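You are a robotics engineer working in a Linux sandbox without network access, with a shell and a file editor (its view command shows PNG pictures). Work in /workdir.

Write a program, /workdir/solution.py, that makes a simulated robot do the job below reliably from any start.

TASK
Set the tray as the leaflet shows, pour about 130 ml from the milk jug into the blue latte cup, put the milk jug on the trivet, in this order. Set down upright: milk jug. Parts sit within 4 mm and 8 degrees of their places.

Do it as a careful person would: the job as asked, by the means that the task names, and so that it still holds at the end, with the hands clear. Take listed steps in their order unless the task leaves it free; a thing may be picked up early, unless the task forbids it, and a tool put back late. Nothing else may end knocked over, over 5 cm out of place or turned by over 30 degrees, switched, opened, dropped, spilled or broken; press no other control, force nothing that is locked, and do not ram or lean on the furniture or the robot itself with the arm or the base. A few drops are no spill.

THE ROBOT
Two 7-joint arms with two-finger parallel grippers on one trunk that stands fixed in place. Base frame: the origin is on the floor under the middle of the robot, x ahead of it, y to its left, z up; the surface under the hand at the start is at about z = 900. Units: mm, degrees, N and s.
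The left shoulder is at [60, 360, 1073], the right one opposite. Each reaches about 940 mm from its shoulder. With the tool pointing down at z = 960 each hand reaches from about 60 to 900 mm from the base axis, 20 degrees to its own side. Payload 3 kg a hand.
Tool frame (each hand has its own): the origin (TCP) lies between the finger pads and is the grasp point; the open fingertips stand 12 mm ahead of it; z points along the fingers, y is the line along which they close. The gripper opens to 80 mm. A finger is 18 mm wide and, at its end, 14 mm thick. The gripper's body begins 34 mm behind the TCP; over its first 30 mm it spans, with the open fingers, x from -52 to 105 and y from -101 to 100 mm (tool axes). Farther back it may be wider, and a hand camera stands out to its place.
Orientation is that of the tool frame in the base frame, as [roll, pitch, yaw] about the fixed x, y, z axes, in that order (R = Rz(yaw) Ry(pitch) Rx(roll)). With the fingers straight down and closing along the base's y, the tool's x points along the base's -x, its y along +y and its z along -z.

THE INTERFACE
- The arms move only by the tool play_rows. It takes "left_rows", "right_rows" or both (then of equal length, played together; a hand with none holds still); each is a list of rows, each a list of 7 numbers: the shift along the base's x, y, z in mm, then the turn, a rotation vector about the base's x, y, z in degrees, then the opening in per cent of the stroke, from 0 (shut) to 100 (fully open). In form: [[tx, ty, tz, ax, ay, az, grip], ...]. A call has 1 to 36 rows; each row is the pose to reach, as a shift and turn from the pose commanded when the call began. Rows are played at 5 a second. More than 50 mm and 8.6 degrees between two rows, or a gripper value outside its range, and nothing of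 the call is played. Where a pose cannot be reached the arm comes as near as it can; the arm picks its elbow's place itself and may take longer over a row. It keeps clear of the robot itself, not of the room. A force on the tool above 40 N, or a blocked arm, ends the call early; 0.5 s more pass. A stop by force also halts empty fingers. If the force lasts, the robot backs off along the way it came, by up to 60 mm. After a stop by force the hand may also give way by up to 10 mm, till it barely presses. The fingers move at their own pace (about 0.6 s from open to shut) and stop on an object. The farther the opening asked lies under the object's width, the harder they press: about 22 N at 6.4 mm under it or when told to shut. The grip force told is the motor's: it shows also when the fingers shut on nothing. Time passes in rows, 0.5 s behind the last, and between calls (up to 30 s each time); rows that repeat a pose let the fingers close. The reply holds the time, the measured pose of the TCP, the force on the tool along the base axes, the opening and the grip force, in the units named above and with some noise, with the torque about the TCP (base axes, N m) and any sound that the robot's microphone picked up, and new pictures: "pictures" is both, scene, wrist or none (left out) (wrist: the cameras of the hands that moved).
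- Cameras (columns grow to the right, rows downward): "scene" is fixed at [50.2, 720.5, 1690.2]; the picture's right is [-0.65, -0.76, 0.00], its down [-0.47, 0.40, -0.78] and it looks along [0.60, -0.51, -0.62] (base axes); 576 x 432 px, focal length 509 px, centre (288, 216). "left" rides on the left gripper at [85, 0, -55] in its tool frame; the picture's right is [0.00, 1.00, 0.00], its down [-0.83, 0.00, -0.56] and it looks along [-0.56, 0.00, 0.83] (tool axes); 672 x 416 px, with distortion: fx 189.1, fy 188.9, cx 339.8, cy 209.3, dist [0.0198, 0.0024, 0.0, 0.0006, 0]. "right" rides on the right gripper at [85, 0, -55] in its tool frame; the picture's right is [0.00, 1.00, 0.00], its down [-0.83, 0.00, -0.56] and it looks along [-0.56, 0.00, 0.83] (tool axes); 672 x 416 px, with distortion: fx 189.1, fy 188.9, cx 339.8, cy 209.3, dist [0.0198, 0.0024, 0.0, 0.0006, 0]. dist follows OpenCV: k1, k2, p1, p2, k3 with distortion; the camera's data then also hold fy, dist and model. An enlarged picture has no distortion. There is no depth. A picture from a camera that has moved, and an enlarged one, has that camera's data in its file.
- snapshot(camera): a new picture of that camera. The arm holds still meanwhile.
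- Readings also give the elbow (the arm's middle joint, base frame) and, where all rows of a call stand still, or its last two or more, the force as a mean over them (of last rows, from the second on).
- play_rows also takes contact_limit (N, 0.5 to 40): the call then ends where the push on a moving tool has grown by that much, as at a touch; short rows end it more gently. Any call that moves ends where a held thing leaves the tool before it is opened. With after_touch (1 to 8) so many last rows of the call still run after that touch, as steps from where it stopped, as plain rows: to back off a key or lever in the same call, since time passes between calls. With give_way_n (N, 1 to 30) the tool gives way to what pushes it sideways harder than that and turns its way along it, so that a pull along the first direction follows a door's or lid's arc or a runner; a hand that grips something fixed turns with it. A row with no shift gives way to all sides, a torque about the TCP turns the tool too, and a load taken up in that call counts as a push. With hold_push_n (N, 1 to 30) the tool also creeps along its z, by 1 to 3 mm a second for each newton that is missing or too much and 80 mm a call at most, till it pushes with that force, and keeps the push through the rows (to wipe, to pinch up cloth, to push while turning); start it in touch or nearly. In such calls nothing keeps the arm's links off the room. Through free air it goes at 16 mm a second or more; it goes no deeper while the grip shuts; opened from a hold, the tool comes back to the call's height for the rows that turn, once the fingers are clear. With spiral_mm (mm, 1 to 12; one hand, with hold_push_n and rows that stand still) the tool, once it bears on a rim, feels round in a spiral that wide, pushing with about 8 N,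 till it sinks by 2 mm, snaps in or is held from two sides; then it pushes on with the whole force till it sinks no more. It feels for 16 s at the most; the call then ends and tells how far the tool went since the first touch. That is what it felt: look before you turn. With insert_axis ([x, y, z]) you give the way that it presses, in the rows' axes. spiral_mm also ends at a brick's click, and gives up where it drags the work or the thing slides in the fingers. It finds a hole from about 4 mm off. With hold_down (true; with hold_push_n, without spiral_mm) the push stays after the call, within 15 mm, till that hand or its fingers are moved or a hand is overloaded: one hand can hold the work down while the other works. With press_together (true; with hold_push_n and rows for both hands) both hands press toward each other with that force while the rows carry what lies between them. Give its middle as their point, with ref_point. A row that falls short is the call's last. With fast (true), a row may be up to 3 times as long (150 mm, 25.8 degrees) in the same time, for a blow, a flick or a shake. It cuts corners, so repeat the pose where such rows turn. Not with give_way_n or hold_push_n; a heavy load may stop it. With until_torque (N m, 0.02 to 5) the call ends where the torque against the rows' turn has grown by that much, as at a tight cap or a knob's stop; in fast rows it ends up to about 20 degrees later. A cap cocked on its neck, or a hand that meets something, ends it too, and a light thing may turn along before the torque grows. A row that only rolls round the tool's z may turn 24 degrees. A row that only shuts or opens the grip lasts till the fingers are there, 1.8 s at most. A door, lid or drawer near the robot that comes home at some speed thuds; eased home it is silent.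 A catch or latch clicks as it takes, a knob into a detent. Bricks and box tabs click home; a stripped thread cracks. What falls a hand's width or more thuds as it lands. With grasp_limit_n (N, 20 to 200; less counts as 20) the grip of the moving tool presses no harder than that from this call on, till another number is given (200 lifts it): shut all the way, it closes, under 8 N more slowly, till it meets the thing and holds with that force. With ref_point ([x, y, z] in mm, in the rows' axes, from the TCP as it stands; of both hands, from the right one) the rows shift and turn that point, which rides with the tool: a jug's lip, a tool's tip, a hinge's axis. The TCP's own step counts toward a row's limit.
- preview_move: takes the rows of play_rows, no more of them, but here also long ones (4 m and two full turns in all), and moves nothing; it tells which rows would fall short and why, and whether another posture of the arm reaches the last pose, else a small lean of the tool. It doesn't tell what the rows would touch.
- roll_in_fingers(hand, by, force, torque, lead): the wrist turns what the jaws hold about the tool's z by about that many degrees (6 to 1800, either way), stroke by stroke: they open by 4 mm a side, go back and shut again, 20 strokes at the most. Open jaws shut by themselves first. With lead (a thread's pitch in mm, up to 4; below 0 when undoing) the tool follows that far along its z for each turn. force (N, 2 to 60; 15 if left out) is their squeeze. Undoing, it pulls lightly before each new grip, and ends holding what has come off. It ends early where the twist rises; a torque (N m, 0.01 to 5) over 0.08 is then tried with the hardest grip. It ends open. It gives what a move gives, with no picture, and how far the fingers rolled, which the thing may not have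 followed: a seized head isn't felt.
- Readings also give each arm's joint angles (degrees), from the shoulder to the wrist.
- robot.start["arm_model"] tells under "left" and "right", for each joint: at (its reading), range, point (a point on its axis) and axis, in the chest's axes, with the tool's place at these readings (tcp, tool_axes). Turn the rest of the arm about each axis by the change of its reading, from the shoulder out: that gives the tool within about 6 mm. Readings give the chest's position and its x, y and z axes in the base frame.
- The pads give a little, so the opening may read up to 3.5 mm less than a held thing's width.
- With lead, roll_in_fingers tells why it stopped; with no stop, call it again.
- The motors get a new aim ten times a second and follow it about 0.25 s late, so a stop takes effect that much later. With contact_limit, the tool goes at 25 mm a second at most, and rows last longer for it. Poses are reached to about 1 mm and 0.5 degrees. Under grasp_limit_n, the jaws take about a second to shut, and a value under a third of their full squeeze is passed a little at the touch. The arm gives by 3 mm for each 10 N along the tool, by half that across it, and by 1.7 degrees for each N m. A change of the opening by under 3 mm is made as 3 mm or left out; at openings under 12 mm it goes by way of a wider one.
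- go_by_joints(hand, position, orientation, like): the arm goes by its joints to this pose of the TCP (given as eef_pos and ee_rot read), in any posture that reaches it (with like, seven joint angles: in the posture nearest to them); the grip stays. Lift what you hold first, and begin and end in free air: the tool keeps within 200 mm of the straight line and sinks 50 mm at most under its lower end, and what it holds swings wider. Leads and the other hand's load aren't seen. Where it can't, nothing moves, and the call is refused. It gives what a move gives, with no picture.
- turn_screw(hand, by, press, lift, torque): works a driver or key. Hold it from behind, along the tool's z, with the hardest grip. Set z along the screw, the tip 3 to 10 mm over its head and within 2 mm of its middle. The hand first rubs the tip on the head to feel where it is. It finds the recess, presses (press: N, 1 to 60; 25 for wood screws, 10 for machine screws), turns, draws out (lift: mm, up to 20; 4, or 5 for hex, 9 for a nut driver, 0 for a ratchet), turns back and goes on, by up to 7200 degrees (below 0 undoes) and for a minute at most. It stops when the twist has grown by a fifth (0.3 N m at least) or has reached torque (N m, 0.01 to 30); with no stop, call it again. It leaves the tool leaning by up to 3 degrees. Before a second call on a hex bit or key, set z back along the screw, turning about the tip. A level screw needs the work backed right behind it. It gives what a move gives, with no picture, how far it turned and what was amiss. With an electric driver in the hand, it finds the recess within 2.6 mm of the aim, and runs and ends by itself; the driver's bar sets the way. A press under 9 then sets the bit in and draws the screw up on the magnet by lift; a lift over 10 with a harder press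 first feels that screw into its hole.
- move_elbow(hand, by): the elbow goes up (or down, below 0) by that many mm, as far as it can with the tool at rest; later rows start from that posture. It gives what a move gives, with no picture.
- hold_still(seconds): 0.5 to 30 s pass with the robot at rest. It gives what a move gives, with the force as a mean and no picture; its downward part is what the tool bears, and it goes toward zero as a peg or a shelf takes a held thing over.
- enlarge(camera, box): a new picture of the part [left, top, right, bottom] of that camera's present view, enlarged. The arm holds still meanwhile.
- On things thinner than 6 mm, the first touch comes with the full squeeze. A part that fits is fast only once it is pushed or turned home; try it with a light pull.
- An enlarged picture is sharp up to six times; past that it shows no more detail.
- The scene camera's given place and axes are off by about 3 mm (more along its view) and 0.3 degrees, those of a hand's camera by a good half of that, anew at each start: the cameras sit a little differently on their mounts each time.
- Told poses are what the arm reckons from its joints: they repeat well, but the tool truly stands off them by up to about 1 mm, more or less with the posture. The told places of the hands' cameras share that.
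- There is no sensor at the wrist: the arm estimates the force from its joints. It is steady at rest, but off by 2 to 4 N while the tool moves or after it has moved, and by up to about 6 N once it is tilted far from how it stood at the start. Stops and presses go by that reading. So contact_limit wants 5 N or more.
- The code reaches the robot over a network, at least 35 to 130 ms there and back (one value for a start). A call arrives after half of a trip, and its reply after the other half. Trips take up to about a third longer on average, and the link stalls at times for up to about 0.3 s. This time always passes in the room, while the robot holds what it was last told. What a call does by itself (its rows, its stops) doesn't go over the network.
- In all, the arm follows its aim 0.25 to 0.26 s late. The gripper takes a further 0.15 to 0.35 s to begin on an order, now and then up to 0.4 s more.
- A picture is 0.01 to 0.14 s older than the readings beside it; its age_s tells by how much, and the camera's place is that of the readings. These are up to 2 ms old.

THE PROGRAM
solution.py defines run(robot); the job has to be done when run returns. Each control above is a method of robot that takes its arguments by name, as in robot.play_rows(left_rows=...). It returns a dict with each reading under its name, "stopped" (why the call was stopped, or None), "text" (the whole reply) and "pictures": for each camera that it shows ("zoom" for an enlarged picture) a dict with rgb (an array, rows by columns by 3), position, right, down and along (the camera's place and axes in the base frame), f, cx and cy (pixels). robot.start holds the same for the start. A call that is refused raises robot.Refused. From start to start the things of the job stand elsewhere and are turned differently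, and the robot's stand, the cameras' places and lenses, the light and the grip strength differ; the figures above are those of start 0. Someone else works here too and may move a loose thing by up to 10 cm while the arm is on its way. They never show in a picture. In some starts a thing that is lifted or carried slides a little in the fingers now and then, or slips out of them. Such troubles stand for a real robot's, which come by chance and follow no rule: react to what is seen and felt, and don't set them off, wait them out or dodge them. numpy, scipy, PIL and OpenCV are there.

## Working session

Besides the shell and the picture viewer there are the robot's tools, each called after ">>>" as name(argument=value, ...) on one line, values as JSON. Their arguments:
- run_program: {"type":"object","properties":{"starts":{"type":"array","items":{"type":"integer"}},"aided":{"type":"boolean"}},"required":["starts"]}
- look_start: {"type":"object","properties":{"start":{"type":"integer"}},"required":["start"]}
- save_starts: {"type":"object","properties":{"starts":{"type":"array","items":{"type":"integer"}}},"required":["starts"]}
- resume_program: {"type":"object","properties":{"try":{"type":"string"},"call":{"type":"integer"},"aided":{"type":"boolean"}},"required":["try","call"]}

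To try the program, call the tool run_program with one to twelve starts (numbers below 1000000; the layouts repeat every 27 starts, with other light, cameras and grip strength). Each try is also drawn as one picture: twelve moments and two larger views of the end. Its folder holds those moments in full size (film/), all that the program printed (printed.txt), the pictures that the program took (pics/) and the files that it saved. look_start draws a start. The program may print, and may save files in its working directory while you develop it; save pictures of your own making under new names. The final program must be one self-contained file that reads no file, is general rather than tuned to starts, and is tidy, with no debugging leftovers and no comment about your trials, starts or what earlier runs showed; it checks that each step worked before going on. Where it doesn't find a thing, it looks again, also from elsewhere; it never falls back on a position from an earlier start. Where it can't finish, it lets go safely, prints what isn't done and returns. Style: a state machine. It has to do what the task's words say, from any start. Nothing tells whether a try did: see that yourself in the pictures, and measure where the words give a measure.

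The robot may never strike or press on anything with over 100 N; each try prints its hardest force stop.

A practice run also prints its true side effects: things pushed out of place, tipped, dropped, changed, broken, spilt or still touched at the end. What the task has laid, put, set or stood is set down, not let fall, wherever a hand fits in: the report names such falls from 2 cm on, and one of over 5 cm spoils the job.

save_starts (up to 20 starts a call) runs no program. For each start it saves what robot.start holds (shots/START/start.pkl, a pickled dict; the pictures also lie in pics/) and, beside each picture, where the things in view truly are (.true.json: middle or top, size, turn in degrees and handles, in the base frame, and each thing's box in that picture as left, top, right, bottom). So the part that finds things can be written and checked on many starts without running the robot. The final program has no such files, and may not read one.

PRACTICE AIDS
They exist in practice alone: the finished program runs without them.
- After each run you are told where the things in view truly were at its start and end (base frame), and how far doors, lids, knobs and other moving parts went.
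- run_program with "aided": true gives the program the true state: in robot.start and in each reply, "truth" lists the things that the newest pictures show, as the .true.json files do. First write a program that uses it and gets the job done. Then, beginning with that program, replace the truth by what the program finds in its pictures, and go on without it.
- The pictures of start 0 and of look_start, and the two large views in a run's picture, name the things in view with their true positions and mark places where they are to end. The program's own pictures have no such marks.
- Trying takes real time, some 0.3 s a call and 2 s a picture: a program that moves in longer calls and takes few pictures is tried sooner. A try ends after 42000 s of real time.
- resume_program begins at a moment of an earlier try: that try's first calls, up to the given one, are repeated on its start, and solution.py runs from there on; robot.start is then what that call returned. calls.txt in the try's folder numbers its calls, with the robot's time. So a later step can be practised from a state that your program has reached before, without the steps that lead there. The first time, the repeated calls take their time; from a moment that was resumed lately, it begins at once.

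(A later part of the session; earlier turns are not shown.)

```bash
cd /workdir; cat src/30_things.py src/40_views.py src/60_scout.py
```

```text
# ---------------------------------------------------------------- the things

TRAY, TRIVET, MACHINE = "serving board", "trivet", "espresso machine"
SAUCER, CUP, JUG, SPOON = "latte saucer", "blue latte cup", "milk jug", "latte spoon"
BISCUIT_DISH, BISCUIT, SUGAR_DISH, SUGAR = "biscuit dish", "almond biscuit", "sugar dish", "sugar lump"

COUNTER_TOP = 900.0
BOARD_TOP = COUNTER_TOP + 9.5
WORKTOP = box((-2000, 2000), (-2000, 2000), (0, BOARD_TOP))

# A thing's frame has its origin under the middle of its foot, z up and x toward its handle.
SHAPES = {
    TRAY: [box((-165, 165), (-95, 95), (0, 16), 0.5)],
    TRIVET: [disc(56, (0, 8), 1)],
    SAUCER: [disc(70, (15, 21), 3), disc(50, (7, 15), 3), disc(30, (0, 7), 3)],
    BISCUIT_DISH: [disc(29, (11, 22), 0.5), disc(23, (0, 11), 0.5)],
    SUGAR_DISH: [disc(24, (10, 19), 0.5), disc(18, (0, 10), 0.5)],
    BISCUIT: [disc(16.5, (0, 19), 3)],
    SUGAR: [box((-8, 8), (-8, 8), (0, 16), 3)],
    SPOON: [box((-60, 60), (-11, 11), (0, 8), 4)],
    CUP: [disc(50, (25, 65), 3), disc(40, (0, 25), 3), box((45, 85), (-6, 6), (15, 60), 3)],
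    JUG: [disc(44, (0, 70), 3), disc(42, (70, 110), 3),
          box((41, 77), (-9, 9), (28, 104), 4), box((-58, -35), (-12, 12), (90, 110), 5)],
}

# Measured from the spot under the machine's power button: its body, its drip tray, its filter handle,
# the things along the wall, and the room that the leaflet leans in.
FURNITURE = [
    box((-18, 400), (-178, 92), (0, 560), 15),
    box((-57, 0), (-178, 92), (0, 61), 8),
    rod((-105, -65, 193), (0, -94, 208), 14, 20),
    box((85, 400), (-900, -178), (0, 150), 10),
    box((0, 330), (70, 600), (-200, 0)).placed(shift(x=-400) @ ry(-54), 8),
    box((-210, 400), (70, 600), (0, 268), 8),
]
# Till the machine is found, the hands stay high and near the robot.
UNSEEN = [box((730, 2000), (-2000, 2000), (0, 1500)), box((300, 2000), (-2000, 2000), (0, COUNTER_TOP + 280))]

# The leaflet's steps and then the jug: what each goes on, its place there, and the turn after which it looks the same.
PLACES = {
    SAUCER: (TRAY, shift(-78, 0, 11), 0),
    BISCUIT_DISH: (TRAY, shift(48, 34, 11), 0),
    BISCUIT: (BISCUIT_DISH, shift(z=8), 0),
    SUGAR_DISH: (TRAY, shift(122, 34, 11), 0),
    SUGAR: (SUGAR_DISH, shift(z=8), 90),
    SPOON: (TRAY, shift(80, -52, 11), 360),
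    CUP: (SAUCER, shift(z=8) @ rz(180), 360),
    JUG: (TRIVET, shift(z=8), 0),
}
PARKING = {"left": shift(330, 400, 1270) @ EMPTY, "right": shift(330, -400, 1270) @ EMPTY}


def is_aloft(pose):
    """Whether a hand has room there for its arm to change its posture."""
    return pose[2, 3] > 1200 and pose[0, 3] < 560


class Room:
    """Where the things are believed to be, and the ways between them."""

    def __init__(self, arms):
        self.arms, self.poses, self.machine = arms, {}, None

    def other(self, arm):
        return self.arms[arm is self.arms[0]]

    def holder(self, name):
        return next((arm for arm in self.arms if arm.held == name), None)

    def pose(self, name):
        arm = self.holder(name)
        return arm.pose @ arm.in_hand if arm else self.poses[name]

    def goal(self, name):
        """A thing's place. Where its base sits a hair off its own, that is halfway between the two."""
        base, place, _ = PLACES[name]
        spot = place_of(self.poses[base])
        if base in PLACES and length(place_of(self.goal(base)) - spot) < 3.5:
            spot = (spot + place_of(self.goal(base))) / 2
        return frame(spot) @ rz(yaw_of(self.poses[TRAY])) @ place

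    def offset(self, name):
        """How far a thing is from its place: sideways and upward in mm, turned and tilted in degrees."""
        pose, period = inverse(self.goal(name)) @ self.pose(name), PLACES[name][2]
        middle = at(pose, *LOOKS[name].middle) - LOOKS[name].middle
        turned = abs(wrapped(lean_and_spin(pose)[1], period)) if period else 0.0
        return vec(length(middle[:2]), abs(middle[2]), turned, tilt_of(pose))

    def riders(self, name):
        """What stands in its place on the thing, or on that in turn."""
        parts = [part for part, (base, _, _) in PLACES.items() if base == name and {base, part} <= set(self.poses)
                 and not self.holder(part) and self.offset(part)[0] < 12]
        return parts + [rider for part in parts for rider in self.riders(part)]

    def note(self, name, pose):
        """Takes in a sighting. What stands on the thing has moved with it."""
        if name in self.poses:
            old = self.poses[name]
            motion = pose @ inverse(old) if name == TRAY else frame(place_of(pose) - place_of(old))
            for part in self.riders(name):
                self.poses[part] = motion @ self.poses[part]
        self.poses[name] = pose
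        arm = self.holder(name)
        if arm:
            arm.in_hand = inverse(arm.pose) @ pose

    def top(self, name):
        return place_of(self.pose(name))[2] + max(place_of(solid.pose)[2] + solid.half[2] for solid in SHAPES[name])

    def things(self, without=()):
        return [solid.placed(self.pose(name)) for name in self.poses if name not in without for solid in SHAPES[name]]

    def furniture(self):
        return UNSEEN if self.machine is None else [solid.placed(self.machine) for solid in FURNITURE]

    def solids(self, without=()):
        return [WORKTOP] + self.furniture() + self.things(without)

    def obstacles(self, arm):
        return self.solids([arm.held]) + self.other(arm).solids()

    def move(self, arm, goals, pace=1.0):
        """Moves the tool to the first of the goals that has a free way. Returns whether one had."""
        for goal in goals:
            way = arm.stance.route(goal, self.obstacles(arm))
            if way is not None:
                arm.follow(way, pace)
                return True
        return False

    def park(self, arm):
        if not near(arm.pose, PARKING[arm.side], 10, 5):
            if not self.move(arm, [PARKING[arm.side]]):
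                raise Stuck(f"the {arm.side} arm has no way out")
            arm.relax()

    def untangle(self):
        """Lifts the empty hands clear of the things, whatever their arms' postures, and unwinds the arms."""
        for arm in [arm for arm in self.arms if not arm.held]:
            for _ in range(2):
                if not is_aloft(arm.pose):
                    self.draw_out(arm)
            if is_aloft(arm.pose):
                arm.relax()

    def draw_out(self, arm):
        back, aside = grid((0, -80, -160), vec(0, 80, 160) * np.sign(PARKING[arm.side][1, 3]))
        ways = glide(arm.pose, shift(back, aside, max(1270 - arm.pose[2, 3], 0)) @ arm.pose, 30)
        solids, skin = self.obstacles(arm), arm.stance.skin
        costs = vec([crowding(solids, apply(np.concatenate([[arm.pose], way]), skin)) for way in ways])
        for way in ways[cheapest(costs + (back - np.abs(aside)) / 1000, 1)]:
            arm.play(way)
# ---------------------------------------------------------------- pictures

def camera_pose(picture):
    return frame(picture["position"], vec(picture["right"], picture["down"], picture["along"]).T)


def blurred(image, size):
    return cv2.GaussianBlur(image, (0, 0), size)


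def grain(image, size):
    """Which way edges run, however faint, as the cosine and sine of twice their angle. Stripes cancel out."""
    down, across = np.gradient(size * np.log(blurred(image, max(0.55 * size, 0.7)) + 0.1), axis=(0, 1))
    doubled = np.dstack([(down ** 2 - across ** 2).mean(-1), -2 * (down * across).mean(-1)])
    doubled /= length(doubled)[..., None] + 0.03 ** 2
    return blurred(doubled, size) - blurred(doubled, 4 * size)


class View:
    """An enlarged picture from a hand's camera."""

    def __init__(self, picture, tool, opening, offset, white, blinds=()):
        self.rgb = np.asarray(picture["rgb"], np.float32) / np.float32(white)
        self.camera = frame(tool[:3, :3] @ offset) @ camera_pose(picture)
        self.eye = place_of(self.camera)
        self.focal, self.middle = picture["f"], vec(picture["cx"], picture["cy"]) - 0.5
        self.tool = tool
        self.blinds = [solid.placed(tool) for solid in finger_solids(opening)] + list(blinds)
        self.filtered = {}

    def project(self, points):
        local = (points - self.eye) @ self.camera[:3, :3]
        return self.middle + self.focal * local[..., :2] / np.maximum(local[..., 2:], 1)

    def scale(self, points):
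        """Pixels to the millimetre at the points."""
        return self.focal / np.maximum((points - self.eye) @ self.camera[:3, 2], 1)

    def shows(self, points, solids=()):
        """Which of the points lie in the picture with nothing in front of them."""
        pixels = self.project(points)
        seen = ((pixels > 2) & (pixels < vec(self.rgb.shape[1::-1]) - 3)).all(-1)
        for solid in [*self.blinds, *solids]:
            seen &= ~solid.blocks(self.eye, points)
        return seen

    def sample(self, pixels, size=1.0, lens=blurred):
        """The colours at the pixels, or what else a filter of that size makes of the picture."""
        size = 2 ** (round(2 * np.log2(max(size, 0.7))) / 2)
        if (lens, size) not in self.filtered:
            self.filtered[lens, size] = lens(self.rgb, size)
        count = pixels.size // 2
        where = np.resize(np.asarray(pixels, np.float32), (count // 1024 + 1, 1024, 2))
        found = cv2.remap(self.filtered[lens, size], where, None, cv2.INTER_LINEAR, borderMode=cv2.BORDER_REPLICATE)
        return found.reshape(-1, found.shape[-1])[:count].reshape(pixels.shape[:-1] + found.shape[-1:])


class Camera:
    """The camera on one hand."""

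    def __init__(self, arm, picture):
        self.arm = arm
        self.mount = inverse(arm.pose) @ camera_pose(picture)
        self.focal, self.middle = picture["f"], vec(picture["cx"], picture["cy"])
        self.bulge = picture.get("dist", [0])[0]
        self.size = vec(np.shape(picture["rgb"])[1::-1])
        self.offset, self.white = np.zeros(3), np.ones(3)

    def pixels(self, points):
        local = apply(inverse(self.arm.pose @ self.mount), points)
        slopes = local[:, :2] / np.maximum(local[:, 2:], 1)
        return self.middle + self.focal * slopes * (1 + self.bulge * length(slopes)[:, None] ** 2)

    def faces(self, points):
        pixels = self.pixels(points)
        return (pixels.max(0) > 0).all() and (pixels.min(0) < self.size).all()

    def view(self, points, blinds=()):
        """A new picture, enlarged so that the points just fit in."""
        pixels = self.pixels(points)
        low, high = np.clip(pixels.min(0), 0, self.size), np.clip(pixels.max(0), 0, self.size)
        half = self.size / 2 * np.clip(((high - low) / self.size).max(), 1 / 6, 1)
        centre = np.clip((low + high) / 2, half, self.size - half)
        corners = np.concatenate([centre - half, centre + half]).round().astype(int)
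        picture = self.arm.link.call("enlarge", camera=self.arm.side, box=corners.tolist())["pictures"]["zoom"]
        return View(picture, self.arm.pose, self.arm.opening, self.offset, self.white, blinds)

    def calibrate(self, area, counter):
        """Takes the pale counter for white, and learns from the open fingers where the camera truly sits."""
        view = self.view(area)
        colours = view.sample(view.project(counter[view.shows(counter)]))
        self.white = self.white * np.median(colours[colours.sum(1) > np.percentile(colours.sum(1), 55)], 0)
        view = self.view(apply(self.arm.pose, np.stack(grid((-12, 12), (-68, 68), (-12, 18)), -1)))
        view.blinds = []
        starts = view.tool @ shift(*grid(*[(-3, 0, 3)] * 3))
        fingers = fit(OPEN_FINGERS, starts, [view], 1.5, vec(4, 4, 4, 0.01, 0.01, 0.01), drift=0)[0]
        if fingers.share > 0.5:
            self.offset = self.offset - place_of(inverse(view.tool) @ fingers.pose)

    def eyes(self, eye, points, solids, blinds):
        """The best free places for the camera near the eye, and their costs: their distance and what is hidden."""
        inward = unit((self.arm.kinematics.points[0] - eye) * (1, 1, 0))
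        back, aside, rise = grid((0, 70, 150, 230), (0, -100, 100), (0, 60, -110))
        eyes = eye + np.outer(back, inward) + np.outer(aside, np.cross(UP, inward)) + np.outer(rise, UP)
        core = points.mean(0) + np.stack(grid((-50, 0, 50), (-50, 0, 50), (20,)), -1)
        hidden = vec([np.any([solid.blocks(each, core) for solid in blinds], 0).mean() for each in eyes])
        costs = (back + 1.5 * np.abs(aside) + np.abs(rise) * np.where(rise < 0, 1.5, 1)) / 200 + 3 * hidden
        best = cheapest(np.where(clearance(solids, eyes[:, None]) > 30, costs, np.inf), 10)
        return eyes[best], costs[best]

    def stands(self, eye, points, solids, blinds):
        """Free tool poses, the easiest first, with the camera near the eye and the points clear of the fingers."""
        eyes, costs = self.eyes(eye, points, solids, blinds)
        choices = np.array(grid(range(len(eyes)), range(0, 360, 30), range(0, 360, 60), (0, 15, 30)), int)
        which, spin, heading, tilt = choices[:, (choices[3] > 0) | (choices[2] == 0)]
        axes, eyes = hand_axes(heading, tilt, spin + heading), eyes[which]
        tools = frame(eyes) @ axes @ frame(-place_of(self.mount))
        rays = (points - eyes[:, None]) @ axes[:, :3, :3]
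        ahead = np.degrees(np.arctan2(-rays[..., 0], rays[..., 2]))
        aside = np.degrees(np.arcsin(unit(rays)[..., 1]))
        outside = np.maximum(np.maximum(-8 - ahead, ahead - 45), np.abs(aside) - 45).max(1)
        cost = costs[which] + np.maximum(outside, -6) / 12 + tilt / 150
        best = np.argsort(cost)[:360]
        best = best[clearance(solids, apply(tools[best], hand_skin(FULL_OPENING))) > 8][:120]
        if len(best) == 0:
            return []
        cost = cost[best] + self.arm.kinematics.rate(self.arm.joints, tools[best])[0]
        return [tools[best[i]] for i in np.argsort(cost) if np.isfinite(cost[i])]
# ---------------------------------------------------------------- finding things

# Where the left camera stands, from what it looks at (the right one opposite), and how much wider it then searches.
VIEWPOINTS = [((-140, 195, 420), 1.0), ((-40, 170, 340), 1.4), ((-270, 190, 330), 1.9)]
LOOKOUTS = {"left": shift(400, 300, 1290) @ EMPTY, "right": shift(400, -120, 1290) @ EMPTY}
SHOWS_WELL = 0.4


class Scout:
    """Finds the things with the cameras on the hands, and keeps the room up to date."""

    def __init__(self, room):
        self.room, self.arms = room, room.arms
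        self.letdowns, self.specks = [], np.zeros((0, 3))

    def survey(self):
        """Finds the tray, then what stands behind it, then what lies to its right."""
        room = self.room
        counter = np.stack(grid(range(300, 830, 8), range(-160, 500, 8), (COUNTER_TOP,)), -1)
        for arm in self.arms:
            arm.asked_opening = FULL_OPENING
            room.move(arm, [LOOKOUTS[arm.side]])
        for arm in self.arms:
            arm.camera.calibrate(counter, counter[(counter[:, 0] > 480) & (counter[:, 1] < 420)])
        if not self.spot(TRAY, self.views(counter, self.arms), counter.mean(0), 400):
            self.find([TRAY], counter.mean(0), 300)
        tray = place_of(room.poses[TRAY])
        self.find([CUP, JUG, MACHINE], tray + (170, -10, 0), 190, stand_off=(-70, -30, 0))
        self.track(TRAY, self.arms)
        self.find([SAUCER, BISCUIT_DISH, SUGAR_DISH, SPOON, BISCUIT, SUGAR], tray + (30, -370, 9), 230)
        self.find([TRIVET], tray + (280, -270, 0), 150, stand_off=(-150, 0, 0))

    def post(self, arm, eye, points):
        """Brings a hand's camera near the eye, to look at the points. Returns whether it got there."""
        other = self.room.other(arm)
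        stands = arm.camera.stands(eye, points, self.room.obstacles(arm), other.blinds() if other.held else [])
        return self.room.move(arm, stands[:6])

    def station(self, middle, half, eye):
        """Posts the free hands on both sides of a square, first the one that has to give way."""
        leftward = middle[1] > np.mean([place_of(arm.pose)[1] for arm in self.arms])
        for arm in self.arms if leftward else self.arms[::-1]:
            if not arm.held:
                side = 1 if arm.side == "left" else -1
                self.post(arm, middle + eye * (1, side, 1), square(middle, min(half, 170)))

    def views(self, points, arms):
        return [arm.camera.view(points, self.room.other(arm).blinds()) for arm in arms if arm.camera.faces(points)]

    def close_ups(self, name, pose, arms):
        skin = np.concatenate([solid.skin(30) for solid in SHAPES[name]])
        return self.views(apply(pose, skin + 14 * unit(skin - LOOKS[name].middle)), arms)

    def blinds(self, name):
        """What may hide the thing."""
        return self.room.things([name, PLACES.get(name, (None,))[0]])

    def find(self, names, middle, half, stand_off=(0, 0, 0)):
        """Searches for things round the middle; those that don't show, further out and from elsewhere."""
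        for eye, growth in VIEWPOINTS:
            self.station(middle + stand_off, half, vec(eye))
            reach = half * growth
            count = int(np.ceil(2 * reach / max(260, 7 * min(LOOKS[name].size for name in names))))
            steps = reach * ((2 * np.arange(count) + 1) / count - 1)
            views = [view for x, y in zip(*grid(steps, steps))
                     for view in self.views(square(middle + (x, y, 15), reach / count + 15), self.arms)]
            names = [name for name in names if not (
                self.spot_machine(growth) if name == MACHINE else self.spot(name, views, middle, reach))]
            if not names:
                return
        raise Missing(f"can't find the {' or the '.join(names)}")

    def find_again(self, name):
        """Searches for a thing that is no longer where it was: near there, and then all over the counter."""
        poses = self.room.poses
        self.letdowns.append((name, at(poses[name], *LOOKS[name].middle)))
        height = UP * (COUNTER_TOP if name in (TRAY, TRIVET, CUP, JUG) else BOARD_TOP)
        try:
            self.find([name], place_of(poses[name]) * (1, 1, 0) + height, 130)
        except Missing:
            self.find([name], place_of(poses[TRAY]) * (1, 1, 0) + (30, -250, 0) + height, 280)

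    def letdowns_at(self, name, pose):
        """How often the thing has been missed at that place."""
        middle = at(pose, *LOOKS[name].middle)
        return sum(what == name and length(where - middle) < 10 for what, where in self.letdowns)

    def review(self, names):
        """Looks at things that stand together from above, and searches for those that have gone."""
        places = np.array([place_of(self.room.poses[name]) for name in names])
        self.station((places.min(0) + places.max(0)) / 2, 150, vec(VIEWPOINTS[0][0]))
        for name in names:
            is_covered = name == TRIVET and self.room.riders(name)
            if self.track(name, self.arms) is False and not is_covered:
                self.find_again(name)

    def credit(self, name, pose):
        """How likely it is that the thing lies there, for all else that is known."""
        room, middle = self.room, at(pose, *LOOKS[name].middle)[None]
        is_sunk = middle[0, 2] < COUNTER_TOP + (-3 if name == TRIVET else 3)
        if is_sunk or room.machine is not None and clearance(room.furniture()[:4], middle) < -10:
            return 0.0
        credit = 0.93 ** self.letdowns_at(name, pose)
        if name in PLACES and PLACES[name][0] in room.poses and length(place_of(pose - room.goal(name))) > 12:
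            others = room.things([name, *room.riders(name)])
            credit *= 0.7 if clearance(others, place_of(pose)[None] + 3 * UP) < -0.5 else 1.0
        return credit

    def spot(self, name, views, middle, half):
        """Looks for the thing in the views, then closely at the likeliest places. Returns whether it is there."""
        look = LOOKS[name]
        found = [(merit * self.credit(name, pose), pose) for pose, merit in search(look, views, middle, half)]
        found.sort(key=lambda pair: -pair[0])
        best, most = None, SHOWS_WELL
        for merit, pose in found[:3]:
            if merit > max(0.25, 0.8 * found[0][0]):
                close_ups = self.close_ups(name, pose, self.arms)
                starts = jitter(pose, look, np.minimum(look.freedom[:3], 1.5), np.minimum(look.freedom[3:], 6), 20)
                pose, close_merit = identify(look, starts, close_ups, 2.0, self.blinds(name) if name == TRAY else ())
                merit = (merit + 2 * close_merit * self.credit(name, pose)) / 3
                if merit > most:
                    best, most = pose, merit
        if best is not None:
            self.room.note(name, face_up(best) if name == SUGAR else best)
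        return best is not None

    def spot_machine(self, growth):
        """Looks for the machine's drip tray behind the tray, the cup and the jug."""
        room, look = self.room, LOOKS[MACHINE]
        behind = {TRAY: (305, 108, 0), CUP: (120, 56, 0), JUG: (133, 180, 0)}
        guess = np.median([place_of(room.poses[name]) + behind[name] for name in behind if name in room.poses], 0)
        guess[2], reach = COUNTER_TOP, 42 * growth
        views = self.views(guess + np.stack(grid((-120, 50), (-230, 140), (0, 70)), -1), self.arms)
        starts = frame(guess) @ shift(*grid(np.arange(-reach, reach, 7), np.arange(-reach, reach, 10)))
        best = max(fit(look, starts, views, 3, vec(20, 20, 1.5, 0.1, 0.1, 1), room.things()),
                   key=lambda match: match.share - length(place_of(match.pose) - guess) / 600)
        if best.share > SHOWS_WELL:
            room.machine = best.pose
        return best.share > SHOWS_WELL

    def track(self, name, arms, views=None):
        """Looks whether a thing is about where it is believed to be, and notes where just.

        Returns whether it is, or None if too little of it is in sight to tell.
        """
        look, belief, blinds = LOOKS[name], self.room.pose(name), self.blinds(name)
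        views = [view for view in views or self.close_ups(name, belief, arms) if look.in_sight(belief, view, blinds)]
        if not views:
            return None
        loose = bool(look.lean or self.room.holder(name))
        sway = 5 if loose and look.bulk is None else 0.4
        close = vec(6, 6, 4 if name == SPOON else 1.2, sway, sway, 6 if loose else 3)
        far = vec(24, 24, look.freedom[2], *close[3:] * (3 if loose else (1, 1, 4)))
        drift = len(views) > 1
        starts = jitter(belief, look, close[:3] / 3.5, close[3:] / 2)
        match = best_fit(look, starts, views, 2.0, close, blinds, drift, belief)
        if self.room.holder(name) and look.size < 40:
            still = fit(look, belief[None], views, 1.0, close / 3, blinds, drift)[0]
            match = match if match.evidence > still.evidence + 0.06 else still
        starts = jitter(belief, look, far[:3] / 3.5, far[3:] / 2, 36)
        starts = np.concatenate([starts, match.pose @ rz(vec(look.spins))])
        rival = best_fit(look, starts, views, 3.5, far, blinds, drift)
        pose, share, _ = rival if rival.evidence > match.evidence + 0.05 else match
        if share < SHOWS_WELL:
            return False
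        if len(look.spins) == 1:
            pose = pose @ rz(-lean_and_spin(inverse(belief) @ pose)[1])
        self.room.note(name, face_up(pose) if name == SUGAR and not self.room.holder(name) else pose)
        return True

    def crumbs(self):
        """The middle of the dark specks at the trivet's rim, or of those that it has come to cover, or None."""
        outward = place_of(rz(np.arange(0, 360, 0.5)) @ shift(x=1))
        middle = place_of(self.room.poses[TRIVET]) * (1, 1, 0) + (COUNTER_TOP + 1.5) * UP
        points = middle + np.arange(58, 64)[:, None, None] * outward
        blinds, specks = self.room.things(), np.zeros(points.shape[:2], bool)
        for view in self.views(points[-1], self.arms):
            light = view.sample(view.project(points), 0.7).sum(-1)
            specks |= (light < 0.7 * grey_closing(light, (1, 21), mode="wrap")) & view.shows(points, blinds)
        if specks.sum() > 24:
            self.specks = points[specks]
        close = self.specks[length(self.specks - middle) < 66]
        return close.mean(0) if len(close) else None
```

```bash
cd /workdir; cat src/50_fit.py src/55_looks.py
```

```text
# ---------------------------------------------------------------- fitting shapes to pictures

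TOP, SIDE, INSIDE = (0, 1), (1, 0), (-1, 0)
CHANCE = 0.28   # the share of edges that any picture bears out

# A pose; the share of the edges in sight that the pictures bear out; and how far all its edges outdo chance.
Match = namedtuple("Match", "pose share evidence")


def edge(corners, z=0.0, faces=(TOP, SIDE), spacing=3.0, weight=1.0):
    """Points on a line through the corners, each with its direction, its two faces and its weight.

    A face is given by how far it looks out (to the right of the line) and up. An edge shows where one of its
    faces is turned to the eye.
    """
    corners = vec(corners)
    if corners.shape[1] == 2:
        corners = np.column_stack([corners, np.full(len(corners), z)])
    way = np.concatenate([[0], np.cumsum(length(np.diff(corners, axis=0)))])
    count = max(2, round(way[-1] / spacing))
    stops = (np.arange(count) + 0.5) * way[-1] / count
    before, points, after = [np.stack([np.interp(stops + d, way, c) for c in corners.T], -1) for d in (-0.3, 0, 0.3)]
    along = unit(after - before)
    out = unit(np.cross(along, UP))
    normals = [np.broadcast_to(f if len(f) == 3 else f[0] * out + f[1] * UP, out.shape) for f in (faces[0], faces[-1])]
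    return np.column_stack([points, along, *normals, np.full(count, weight)])


def oval(x, y=None, middle=(0, 0), span=(0, 360)):
    angle = np.radians(np.linspace(*span, 145))
    return middle + np.stack([x * np.cos(angle), (y or x) * np.sin(angle)], -1)


def oblong(x, y, radius=0.0, middle=(0, 0)):
    arcs = [oval(radius, middle=vec(sx * (x - radius), sy * (y - radius)) + middle, span=(90 * i, 90 * i + 90))
            for i, (sx, sy) in enumerate(((1, 1), (-1, 1), (-1, -1), (1, -1)))]
    return np.concatenate(arcs + [arcs[0][:1]])


class Look:
    """How a thing shows in pictures.

    It is fitted by its edges, or by the outline of a smooth bulk. It is first spotted by a round patch
    (x, z and radius) of some tint: ranges of lightness, redness and blueness, as logarithms against the counter.
    A thing too faint for that has its ways to lie listed, and is tried in each of them everywhere.
    """

    def __init__(self, edges=(), bulk=None, patch=(0, 0, 0), tint=None, spins=(0,), lean=0, lies=None):
        self.edges = np.concatenate(edges) if edges else None
        self.bulk, self.tint, self.spins, self.lean, self.lies = bulk, tint, spins, lean, lies
        self.patch, self.radius = vec(patch[0], 0, patch[1]), patch[2]
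        points = bulk if bulk is not None else self.edges[:, :3]
        self.middle = vec(0, 0, np.mean(points[:, 2]))
        self.size = length(points - self.middle).max()
        self.enough = 0.2 if self.size < 100 else 0.07
        self.least_weight = 0.55 * self.edges[:, -1].sum() if edges else 0.0
        self.freedom = vec(100, 100, 6 if self.size < 100 else 0.5, lean / 2 + 0.3, lean / 2 + 0.3, 30)

    def seen_from(self, poses, eye):
        """For each pose the edge points, their directions and their weights (none where hidden), in the room."""
        eyes = (eye - place_of(poses))[:, None] @ poses[:, :3, :3]
        if self.bulk is not None:
            ray = unit(eyes - self.middle)
            first = unit(np.cross(ray, (0.6, 0.8, 0)))
            circle = oval(1.0)[:-1:4]
            outward = circle[:, :1] * first + circle[:, 1:] * np.cross(ray, first)
            points = self.bulk[np.argmax(outward @ self.bulk.T, -1)]
            along, weights = np.cross(ray, outward), np.ones(points.shape[:2])
        else:
            points, along, one, other, weights = np.split(self.edges, (3, 6, 9, 12), 1)
            rays = unit(eyes - points)
            facing = np.maximum((rays * one).sum(-1), (rays * other).sum(-1))
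            weights = weights[:, 0] * np.clip(8 * facing, 0, 1)
        return apply(poses, points), along @ np.swapaxes(poses[:, :3, :3], 1, 2), weights

    def in_sight(self, pose, view, solids):
        """Whether a view would show enough of its edges."""
        points, _, weights = self.seen_from(pose[None], view.eye)
        return (weights * view.shows(points, solids)).sum() > self.enough * weights.sum()

    def likeness(self, colours):
        """How well each colour goes with the tint, from 0 to 1."""
        red, green, blue = np.moveaxis(np.log(colours + 0.025), -1, 0)
        tints = np.stack([(red + green + blue) / 3, red - green, blue - green], -1)
        low, high = vec(self.tint).T
        return np.exp(-0.5 * length((tints - np.clip(tints, low, high)) / (0.25, 0.05, 0.07)) ** 2)

    def tinted(self, poses, views, solids=()):
        """For each pose, how much of the patch has the right tint."""
        spread = np.concatenate([oval(part * self.radius)[:-1:18] for part in (0.3, 0.55, 0.75)])
        points = apply(poses, self.patch + np.column_stack([spread, np.zeros(len(spread))]))
        seen = np.array([view.shows(points, solids) for view in views])
        alike = np.array([self.likeness(view.sample(view.project(points), 1.4)) for view in views])
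        return (seen * alike).sum((0, 2)) / np.maximum(seen.sum((0, 2)), 4)


def summits(merit, width, count):
    """The rows and the columns of the highest peaks."""
    peaks = np.argwhere((merit >= cv2.dilate(merit, np.ones((width, width)))) & (merit > 0.15 * merit.max() + 0.002))
    return tuple(peaks[np.argsort(-merit[tuple(peaks.T)])[:count]].T)


def spots(look, views, middle, half):
    """The likeliest places of a thing's patch on a level square: well tinted, with edges all round."""
    step = look.radius / 5
    line = step * np.arange(-int(half / step) - 7, int(half / step) + 8)
    points = middle + np.stack([*np.meshgrid(line, line), np.zeros((len(line),) * 2)], -1)
    total, seen = np.zeros((2, len(line), len(line)))
    for view in views:
        colours = view.sample(view.project(points), 0.4 * step * np.median(view.scale(points)))
        shown = view.shows(points).astype(np.float32)
        down, across = np.gradient(np.log(colours + 0.1), axis=(0, 1))
        ringed = 0.0
        for x, y in oval(1.0)[:-1:12]:
            change = length(x * across + y * down) ** 2
            clear = cv2.dilate(change / (change + 0.07 ** 2), np.ones((3, 3)))
            ringed += np.roll(clear, (-round(5 * y), -round(5 * x)), (0, 1)) / 12
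        cover = cv2.blur(shown, (9, 9)) ** 2
        total += cover * ringed ** 2 * np.sqrt(cv2.blur(look.likeness(colours) * shown, (7, 7)) + 1e-6)
        seen += cover
    return points[7:-7, 7:-7][summits(blurred(total / np.maximum(seen, 1), 1.0)[7:-7, 7:-7], 7, 8)]


def glance(look, poses, view, shifts=np.zeros((1, 2))):
    """How well the picture's grain follows the thing's edges, for each shift in pixels and each pose."""
    points, along, weights = [part[:, ::3] for part in look.seen_from(poses, view.eye)]
    pixels = view.project(points)
    x, y = np.moveaxis(unit(view.project(points + 0.1 * along) - pixels), -1, 0)
    doubled = np.stack([x * x - y * y, 2 * x * y], -1) * (weights / weights.sum(1, keepdims=True))[..., None]
    found = view.sample(np.float32(shifts[:, None, None]) + np.float32(pixels), view.scale(points).mean(), grain)
    return np.einsum("spek,pek->sp", found, np.float32(doubled))


def sweep(look, views, middle, half):
    """The likeliest poses of a faint thing within the square, which is gone through block by block."""
    block, found = np.stack(grid(range(-30, 30, 3), range(-30, 30, 3), (0,)), -1), []
    for x, y in zip(*grid(*[np.arange(-half, half + 30, 60)] * 2)):
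        poses = shift(middle[0] + x, middle[1] + y) @ look.lies
        centre = at(poses, *look.middle).mean(0)
        total, seen = np.zeros((len(block), len(poses))), np.zeros((len(block), 1))
        for view in views:
            shown = view.shows(centre + block)
            if shown.any():
                pixels = view.project(centre + block[shown])
                tinted = np.sqrt(look.likeness(view.sample(pixels, 3.0)))[:, None]
                total[shown] += tinted * glance(look, poses, view, pixels - view.project(centre))
                seen[shown] += 1
        merits = total / np.maximum(seen, 1.5)
        for i in np.ravel_multi_index(summits(merits.max(1).reshape(20, 20), 3, 4), (20, 20)):
            found.append((merits[i].max(), frame(block[i]) @ poses[np.argmax(merits[i])]))
    return [pose for _, pose in sorted(found, key=lambda pair: -pair[0])[:14]]


def nearest_edges(view, pixels, normals, reach):
    """How far along each normal the picture has an edge, and how sure that is; the reach is in pixels."""
    step = max(reach / 2, 0.7)
    stops = step * np.arange(-7, 8, dtype=np.float32)
    pixels, normals = pixels[..., None, :].astype(np.float32), normals[..., None, :].astype(np.float32)
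    colours = view.sample(pixels + normals * stops[:, None], 0.7 * step)
    change = (colours[..., 2:, :] - colours[..., :-2, :]) / (colours.mean(-2, keepdims=True) + 0.1)
    change = change + 1.5 * (change - change.mean(-1, keepdims=True))
    before, after = np.roll(change, 1, 1), np.roll(change, -1, 1)
    contrast = np.sqrt(squared((2 * change + before + after) / 4) / 3)
    clutter = np.minimum(squared(change - before), squared(change - after))[..., 1:-1] / 3
    left, middle, right = contrast[..., :-2], contrast[..., 1:-1], contrast[..., 2:]
    peaks = (middle >= left) & (middle > right)
    bend = np.maximum(4 * middle - 2 * left - 2 * right, 1e-6)
    offsets = stops[2:-2] + step * np.clip((right - left) / bend, -0.5, 0.5)
    clear = middle ** 2 / (middle ** 2 + 0.04 ** 2 + (0.3 * contrast.max(-1, keepdims=True)) ** 2 + 2 * clutter)
    votes = peaks * clear * np.exp(-0.5 * (offsets / reach) ** 2)
    sharp = votes ** 2
    return (sharp * offsets).sum(-1) / (sharp.sum(-1) + 1e-9), votes.max(-1)


def fit(look, starts, views, reach, doubt, solids=(), drift=1.0, anchor=None):
    """Moves each start pose till the thing's edges lie on those in the views. Returns the matches, the best first.

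    The reach (mm) is how far off a start may be, the doubt how freely it may shift (mm) and turn (degrees) away from
    the anchor, or else from itself. Each view may drift a little, as the cameras are not quite where they are told.
    """
    poses, count = np.array(starts), 6 + 3 * len(views)
    anchor = starts if anchor is None else anchor
    centres = at(poses, *look.middle)
    play = []
    for view in views:
        sideways = (0.3 + 0.002 * length(view.eye - centres.mean(0))) * view.scale(centres).mean()
        play += [sideways, sideways, 0.25 / look.size]
    stiffness = 1 / np.concatenate([doubt[:3], np.radians(doubt[3:]), drift * vec(play) + 1e-6]) ** 2
    drifts = np.zeros((len(poses), len(views), 3))
    for radius in np.concatenate([np.geomspace(reach, 0.5, int(3 * np.log2(reach / 0.5)) + 2), [0.5, 0.5]]):
        centres = at(poses, *look.middle)
        moved = np.concatenate([centres - at(anchor, *look.middle), np.radians(turn_between(anchor, poses)),
                                drifts.reshape(len(poses), -1)], 1)
        matrix, pull = np.tile(np.diag(stiffness), (len(poses), 1, 1)), -stiffness * moved
        borne, shown, whole = np.zeros((3, len(poses)))
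        for i, view in enumerate(views):
            points, along, weights = look.seen_from(poses, view.eye)
            whole += np.maximum(weights.sum(1), look.least_weight)
            weights = weights * view.shows(points, solids)
            pixels = view.project(points)
            normals = unit(view.project(points + 0.1 * along) - pixels)[..., ::-1] * (1, -1)
            spread = max(radius * np.median(view.scale(centres)), 1.2)
            outward = pixels - view.project(centres)[:, None]
            drifted = pixels + drifts[:, i, None, :2] + drifts[:, i, None, 2:] * outward
            offsets, sure = nearest_edges(view, drifted, normals, spread)
            deeper = -(normals * (pixels - view.middle)).sum(-1, keepdims=True) / view.focal
            slope = view.scale(points)[..., None] * np.concatenate([normals, deeper], -1) @ view.camera[:3, :3].T
            rates = np.zeros(points.shape[:2] + (count,))
            rates[..., :3], rates[..., 3:6] = slope, np.cross(points - centres[:, None], slope)
            rates[..., 6 + 3 * i:8 + 3 * i], rates[..., 8 + 3 * i] = normals, (normals * outward).sum(-1)
            trusted = rates * (weights * sure * 40 / weights.shape[1] / spread ** 2)[..., None]
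            matrix += np.swapaxes(trusted, 1, 2) @ rates
            pull += (trusted * offsets[..., None]).sum(1)
            borne, shown = borne + (weights * sure).sum(1), shown + weights.sum(1)
        change = np.linalg.solve(matrix, pull[..., None])[..., 0]
        poses = frame(change[:, :3]) @ about(centres, turn(np.degrees(change[:, 3:6]))) @ poses
        drifts += change[:, 6:].reshape(drifts.shape)
    shares = borne / np.maximum(shown, 1.75 * look.enough * whole + 1e-9)
    evidence = (borne - CHANCE * shown) / (whole + 1e-9)
    return [Match(poses[i], shares[i], evidence[i]) for i in np.argsort(-evidence)]


def jitter(pose, look, millimetres, degrees=0.0, count=12):
    """The pose, and others close to it."""
    noise = np.random.default_rng(0).normal(size=(count, 6)) * np.minimum(np.arange(count), 1)[:, None]
    centre = at(pose, *look.middle)
    return frame(noise[:, :3] * millimetres) @ about(centre, turn(noise[:, 3:] * degrees)) @ pose


def best_fit(look, starts, views, reach, doubt, solids=(), drift=1.0, anchor=None):
    """The best match from these starts, polished."""
    rough = fit(look, starts, views, reach, doubt, solids, drift, anchor)[0].pose
    close = jitter(rough, look, np.minimum(doubt[:3] / 2, 1.3), np.minimum(doubt[3:] / 2, 1.5))
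    return fit(look, close, views, 1.0, doubt, solids, drift, rough if anchor is None else anchor)[0]


def identify(look, starts, views, reach, solids):
    """The best fit of a thing that lies loose, and how much its edges and its tint speak for it."""
    pose, share, _ = best_fit(look, starts, views, reach, look.freedom, solids)
    if look.lies is not None and views:
        share *= np.clip(np.mean([glance(look, pose[None], view) for view in views]) / 0.27, 0, 1)
    return pose, share * min(1.0, 2.5 * look.tinted(pose[None], views, solids)[0])


def leanings(angle, count):
    """Turns by that angle about level axes all round."""
    return turn(place_of(rz(np.linspace(0, 360, count, endpoint=False)) @ shift(x=angle)))


def search(look, views, middle, half):
    """Poses that the thing may have within the square, each with how well it shows."""
    if look.lies is not None:
        guesses = [jitter(pose, look, 1.5, 8) for pose in sweep(look, views, middle, half)]
    else:
        leans = np.concatenate([[frame()], leanings(look.lean, 6)])[:7 if look.lean else 1]
        turns = (leans[:, None] @ rz(vec(look.spins))).reshape(-1, 4, 4) @ frame(-look.patch)
        guesses = [frame(spot) @ turns for spot in spots(look, views, middle + look.patch * UP, half)]
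    found = []
    for starts in guesses:
        showing = [view for view in views if view.shows(at(starts[0], *look.patch))]
        if showing:
            if look.lies is None:
                starts = fit(look, starts, showing, look.radius / 3, look.freedom)[0].pose @ rz(vec(look.spins))
            found.append(identify(look, starts, showing, look.radius / 10 + 1, ()))
    return found


def face_up(pose):
    """The pose of the sugar cube, taken from the face that it most nearly stands on."""
    turns = frame(axes=Rotation.create_group("O").as_matrix())
    poses = pose @ shift(z=8) @ turns @ shift(z=-8)
    return poses[np.argmin(tilt_of(poses) + 0.01 * length(turn_between(pose, poses)))]
def dish_edges(rim, z, floor, foot):
    return [edge(oval(rim), z), edge(oval(rim - 2.5), z, (TOP, INSIDE), weight=0.5),
            edge(oval(floor), 8, [(-0.85, 0.53)], weight=0.6), edge(oval(foot), 0, [(0.85, -0.45)], weight=0.3)]


def recess_edges(corners):
    return [edge(corners, 16, [TOP], 6), edge(corners, 11, [INSIDE], 6, 0.5)]


def mirrored(corners):
    return np.concatenate([corners, vec(corners)[::-1] * (1, -1, 1)])


def level(corners, z):
    return np.column_stack([corners, np.full(len(corners), z)])


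ALL_ROUND = range(0, 360, 15)
CUP_HANDLE = [(49, -13, 63), (54, -9.5, 62), (61, -7.5, 62), (72, -7, 61), (79, -6.8, 58)]
JUG_SPOUT = [(-28.6, 28.6, 109.6), (-36, 20.5, 110), (-42, 14.5, 110), (-50, 9, 109), (-56, 4, 108.5), (-57.5, 0, 108)]
# The lump stands on the counter, on the board or in its dish, or it leans on the board's edge.
LUMP_LIES = (np.concatenate([shift(z=vec(COUNTER_TOP, BOARD_TOP, BOARD_TOP + 8.5) + 8),
                             shift(z=COUNTER_TOP + 12.5) @ leanings(28, 8)])[:, None]
             @ rz(np.arange(0, 90, 15)) @ shift(z=-8)).reshape(-1, 4, 4)
LOOKS = {
    MACHINE: Look([edge([(-21, -175), (-21, 86)], 63, spacing=8),
                   edge([(-57, -175), (-57, 86)], 8, [(-1, 0, 0)], 10, 0.7),
                   *[edge([(-52, y), (20, y)], 63, [TOP], 4) for y in (-178, 88.5)],
                   *[edge([(-38, y), (20, y)], 58, [TOP], 5, 0.6) for y in (-196, 106)],
                   *[edge([(-57, y, 12), (-57, y, 55)], faces=[(-1, 0, 0)], spacing=5) for y in (-178, 88.5)]]),
    TRAY: Look([edge(oblong(165, 95, 14), 16, spacing=10), edge(oblong(165, 95, 14), 0, [SIDE], 14, 0.5),
                *recess_edges(oval(31.5, middle=(-78, 0))), *recess_edges(oval(21.3, middle=(48, 34))),
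                *recess_edges(oval(16.3, middle=(122, 34))), *recess_edges(oblong(64.7, 13.7, 13.7, (80, -52)))],
               patch=(70, 16, 95), tint=((-1.7, -0.6), (0.15, 0.42), (-0.28, 0)), spins=range(0, 360, 30)),
    TRIVET: Look([edge(oval(56), 7.7, spacing=6), edge(oval(55.6), 0, [SIDE], 6, 0.5),
                  edge(oval(50), 8, [TOP], 8, 0.5), edge(oval(48), 8, [TOP], 8, 0.5)],
                 patch=(0, 8, 56), tint=((-1.3, -0.5), (0.2, 0.4), (-0.6, -0.25)), lean=3),
    SAUCER: Look([edge(oval(70), 21, spacing=6), edge(oval(67.5), 21, [TOP], 6)],
                 patch=(0, 21, 70), tint=((-0.8, 0.5), (-0.1, 0.08), (-0.08, 0.3)), lean=15),
    BISCUIT_DISH: Look(dish_edges(28.85, 21.7, 17.8, 19.2),
                       patch=(0, 17, 29), tint=((-2.3, -0.5), (-0.8, -0.17), (-0.35, 0.1)), lean=30),
    SUGAR_DISH: Look(dish_edges(23.8, 18.8, 14, 14.7),
                     patch=(0, 15, 24), tint=((-2.5, -0.5), (-0.7, 0), (0.3, 1.3)), lean=30),
    BISCUIT: Look(bulk=np.concatenate([level(oval(r), z) for r, z in (
                      (14.3, 0), (16.5, 2.6), (16.3, 7.8), (13.7, 13.5), (8, 17.5), (2, 19))]),
                  patch=(0, 8, 16), tint=((-1.4, -0.3), (0.18, 0.4), (-0.7, -0.32)), lean=30),
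    SUGAR: Look([edge(oblong(7.83, 7.83), 15.85, spacing=2), edge(oblong(7.8, 7.8), 0.15, [SIDE], 2, 0.7),
                 *[edge([(7.8 * x, 7.8 * y, 0), (7.8 * x, 7.8 * y, 16)], faces=[(x, 0, 0), (0, y, 0)], spacing=2)
                   for x in (-1, 1) for y in (-1, 1)]],
                patch=(0, 12, 10), tint=((-1, 0.3), (-0.16, 0.07), (-0.08, 0.42)), spins=(0, 30, 60), lean=30,
                lies=LUMP_LIES),
    SPOON: Look([edge(oval(16.7, 11.2, (-44, 0), (12, 348)), 6.5),
                 edge([(-10, 1.85), (-28, 1.85)], 6), edge([(-28, -1.85), (-10, -1.85)], 6),
                 edge(oblong(35, 4.9, 1, (25.3, 0)), 7.5, weight=0.6),
                 edge(oblong(35, 4.9, 1, (25.3, 0)), 0.5, [SIDE], weight=0.4)],
                patch=(-44, 6, 13), tint=((-1.5, 0.5), (-0.1, 0.1), (-0.1, 0.3)), spins=ALL_ROUND),
    CUP: Look([edge(oval(49.9, span=(18, 342)), 64, spacing=5), edge(oval(46), 64, (TOP, INSIDE), 5, 0.6),
               edge(CUP_HANDLE, spacing=2.5, weight=1.5), edge(mirrored(CUP_HANDLE)[5:], spacing=2.5, weight=1.5)],
              patch=(0, 64, 50), tint=((-3, -0.8), (-0.7, 0.3), (0.3, 1.5)), spins=ALL_ROUND),
    JUG: Look([edge(np.concatenate([level(oval(40.4, span=(-135, 135)), 109.6), mirrored(JUG_SPOUT)]), spacing=4),
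               edge(oval(43), 0, [SIDE], 6, 0.5), edge([(45, -9), (72, -9)], 102.3), edge([(72, 9), (45, 9)], 102.3),
               *[edge([(74.7, y, 100), (74.7, y, 34)], faces=[(1, 0, 0), (0, y / 9, 0)], spacing=4) for y in (-9, 9)]],
              patch=(0, 109, 41), tint=((-1.2, 0.5), (-0.1, 0.15), (-0.15, 0.2)), spins=ALL_ROUND),
}
OPEN_FINGERS = Look([edge(vec(line) * (1, side, 1), faces=[(1, 0, 0)], spacing=1) for side in (-1, 1) for line in (
    [(9.6, 40, 8.7), (9.6, 52.5, 8.7)], [(9.7, 48.8, -5.6), (9.7, 48.8, 7.9)], [(9.7, 53.7, -5.6), (9.7, 53.7, 7.9)],
    [(-6.7, 47.5, -6.7), (8.3, 47.5, -6.7)], [(-7.5, 39.5, -6.3), (-7.5, 46.5, -6.3)],
    [(9.9, 48.6, -8.1), (9.9, 55.6, -19.1)], [(9.9, 56.2, -8.1), (9.9, 61.6, -16.6)],
    [(-8.5, 48.2, -8.3), (-8.5, 54.2, -17.8)])])
```

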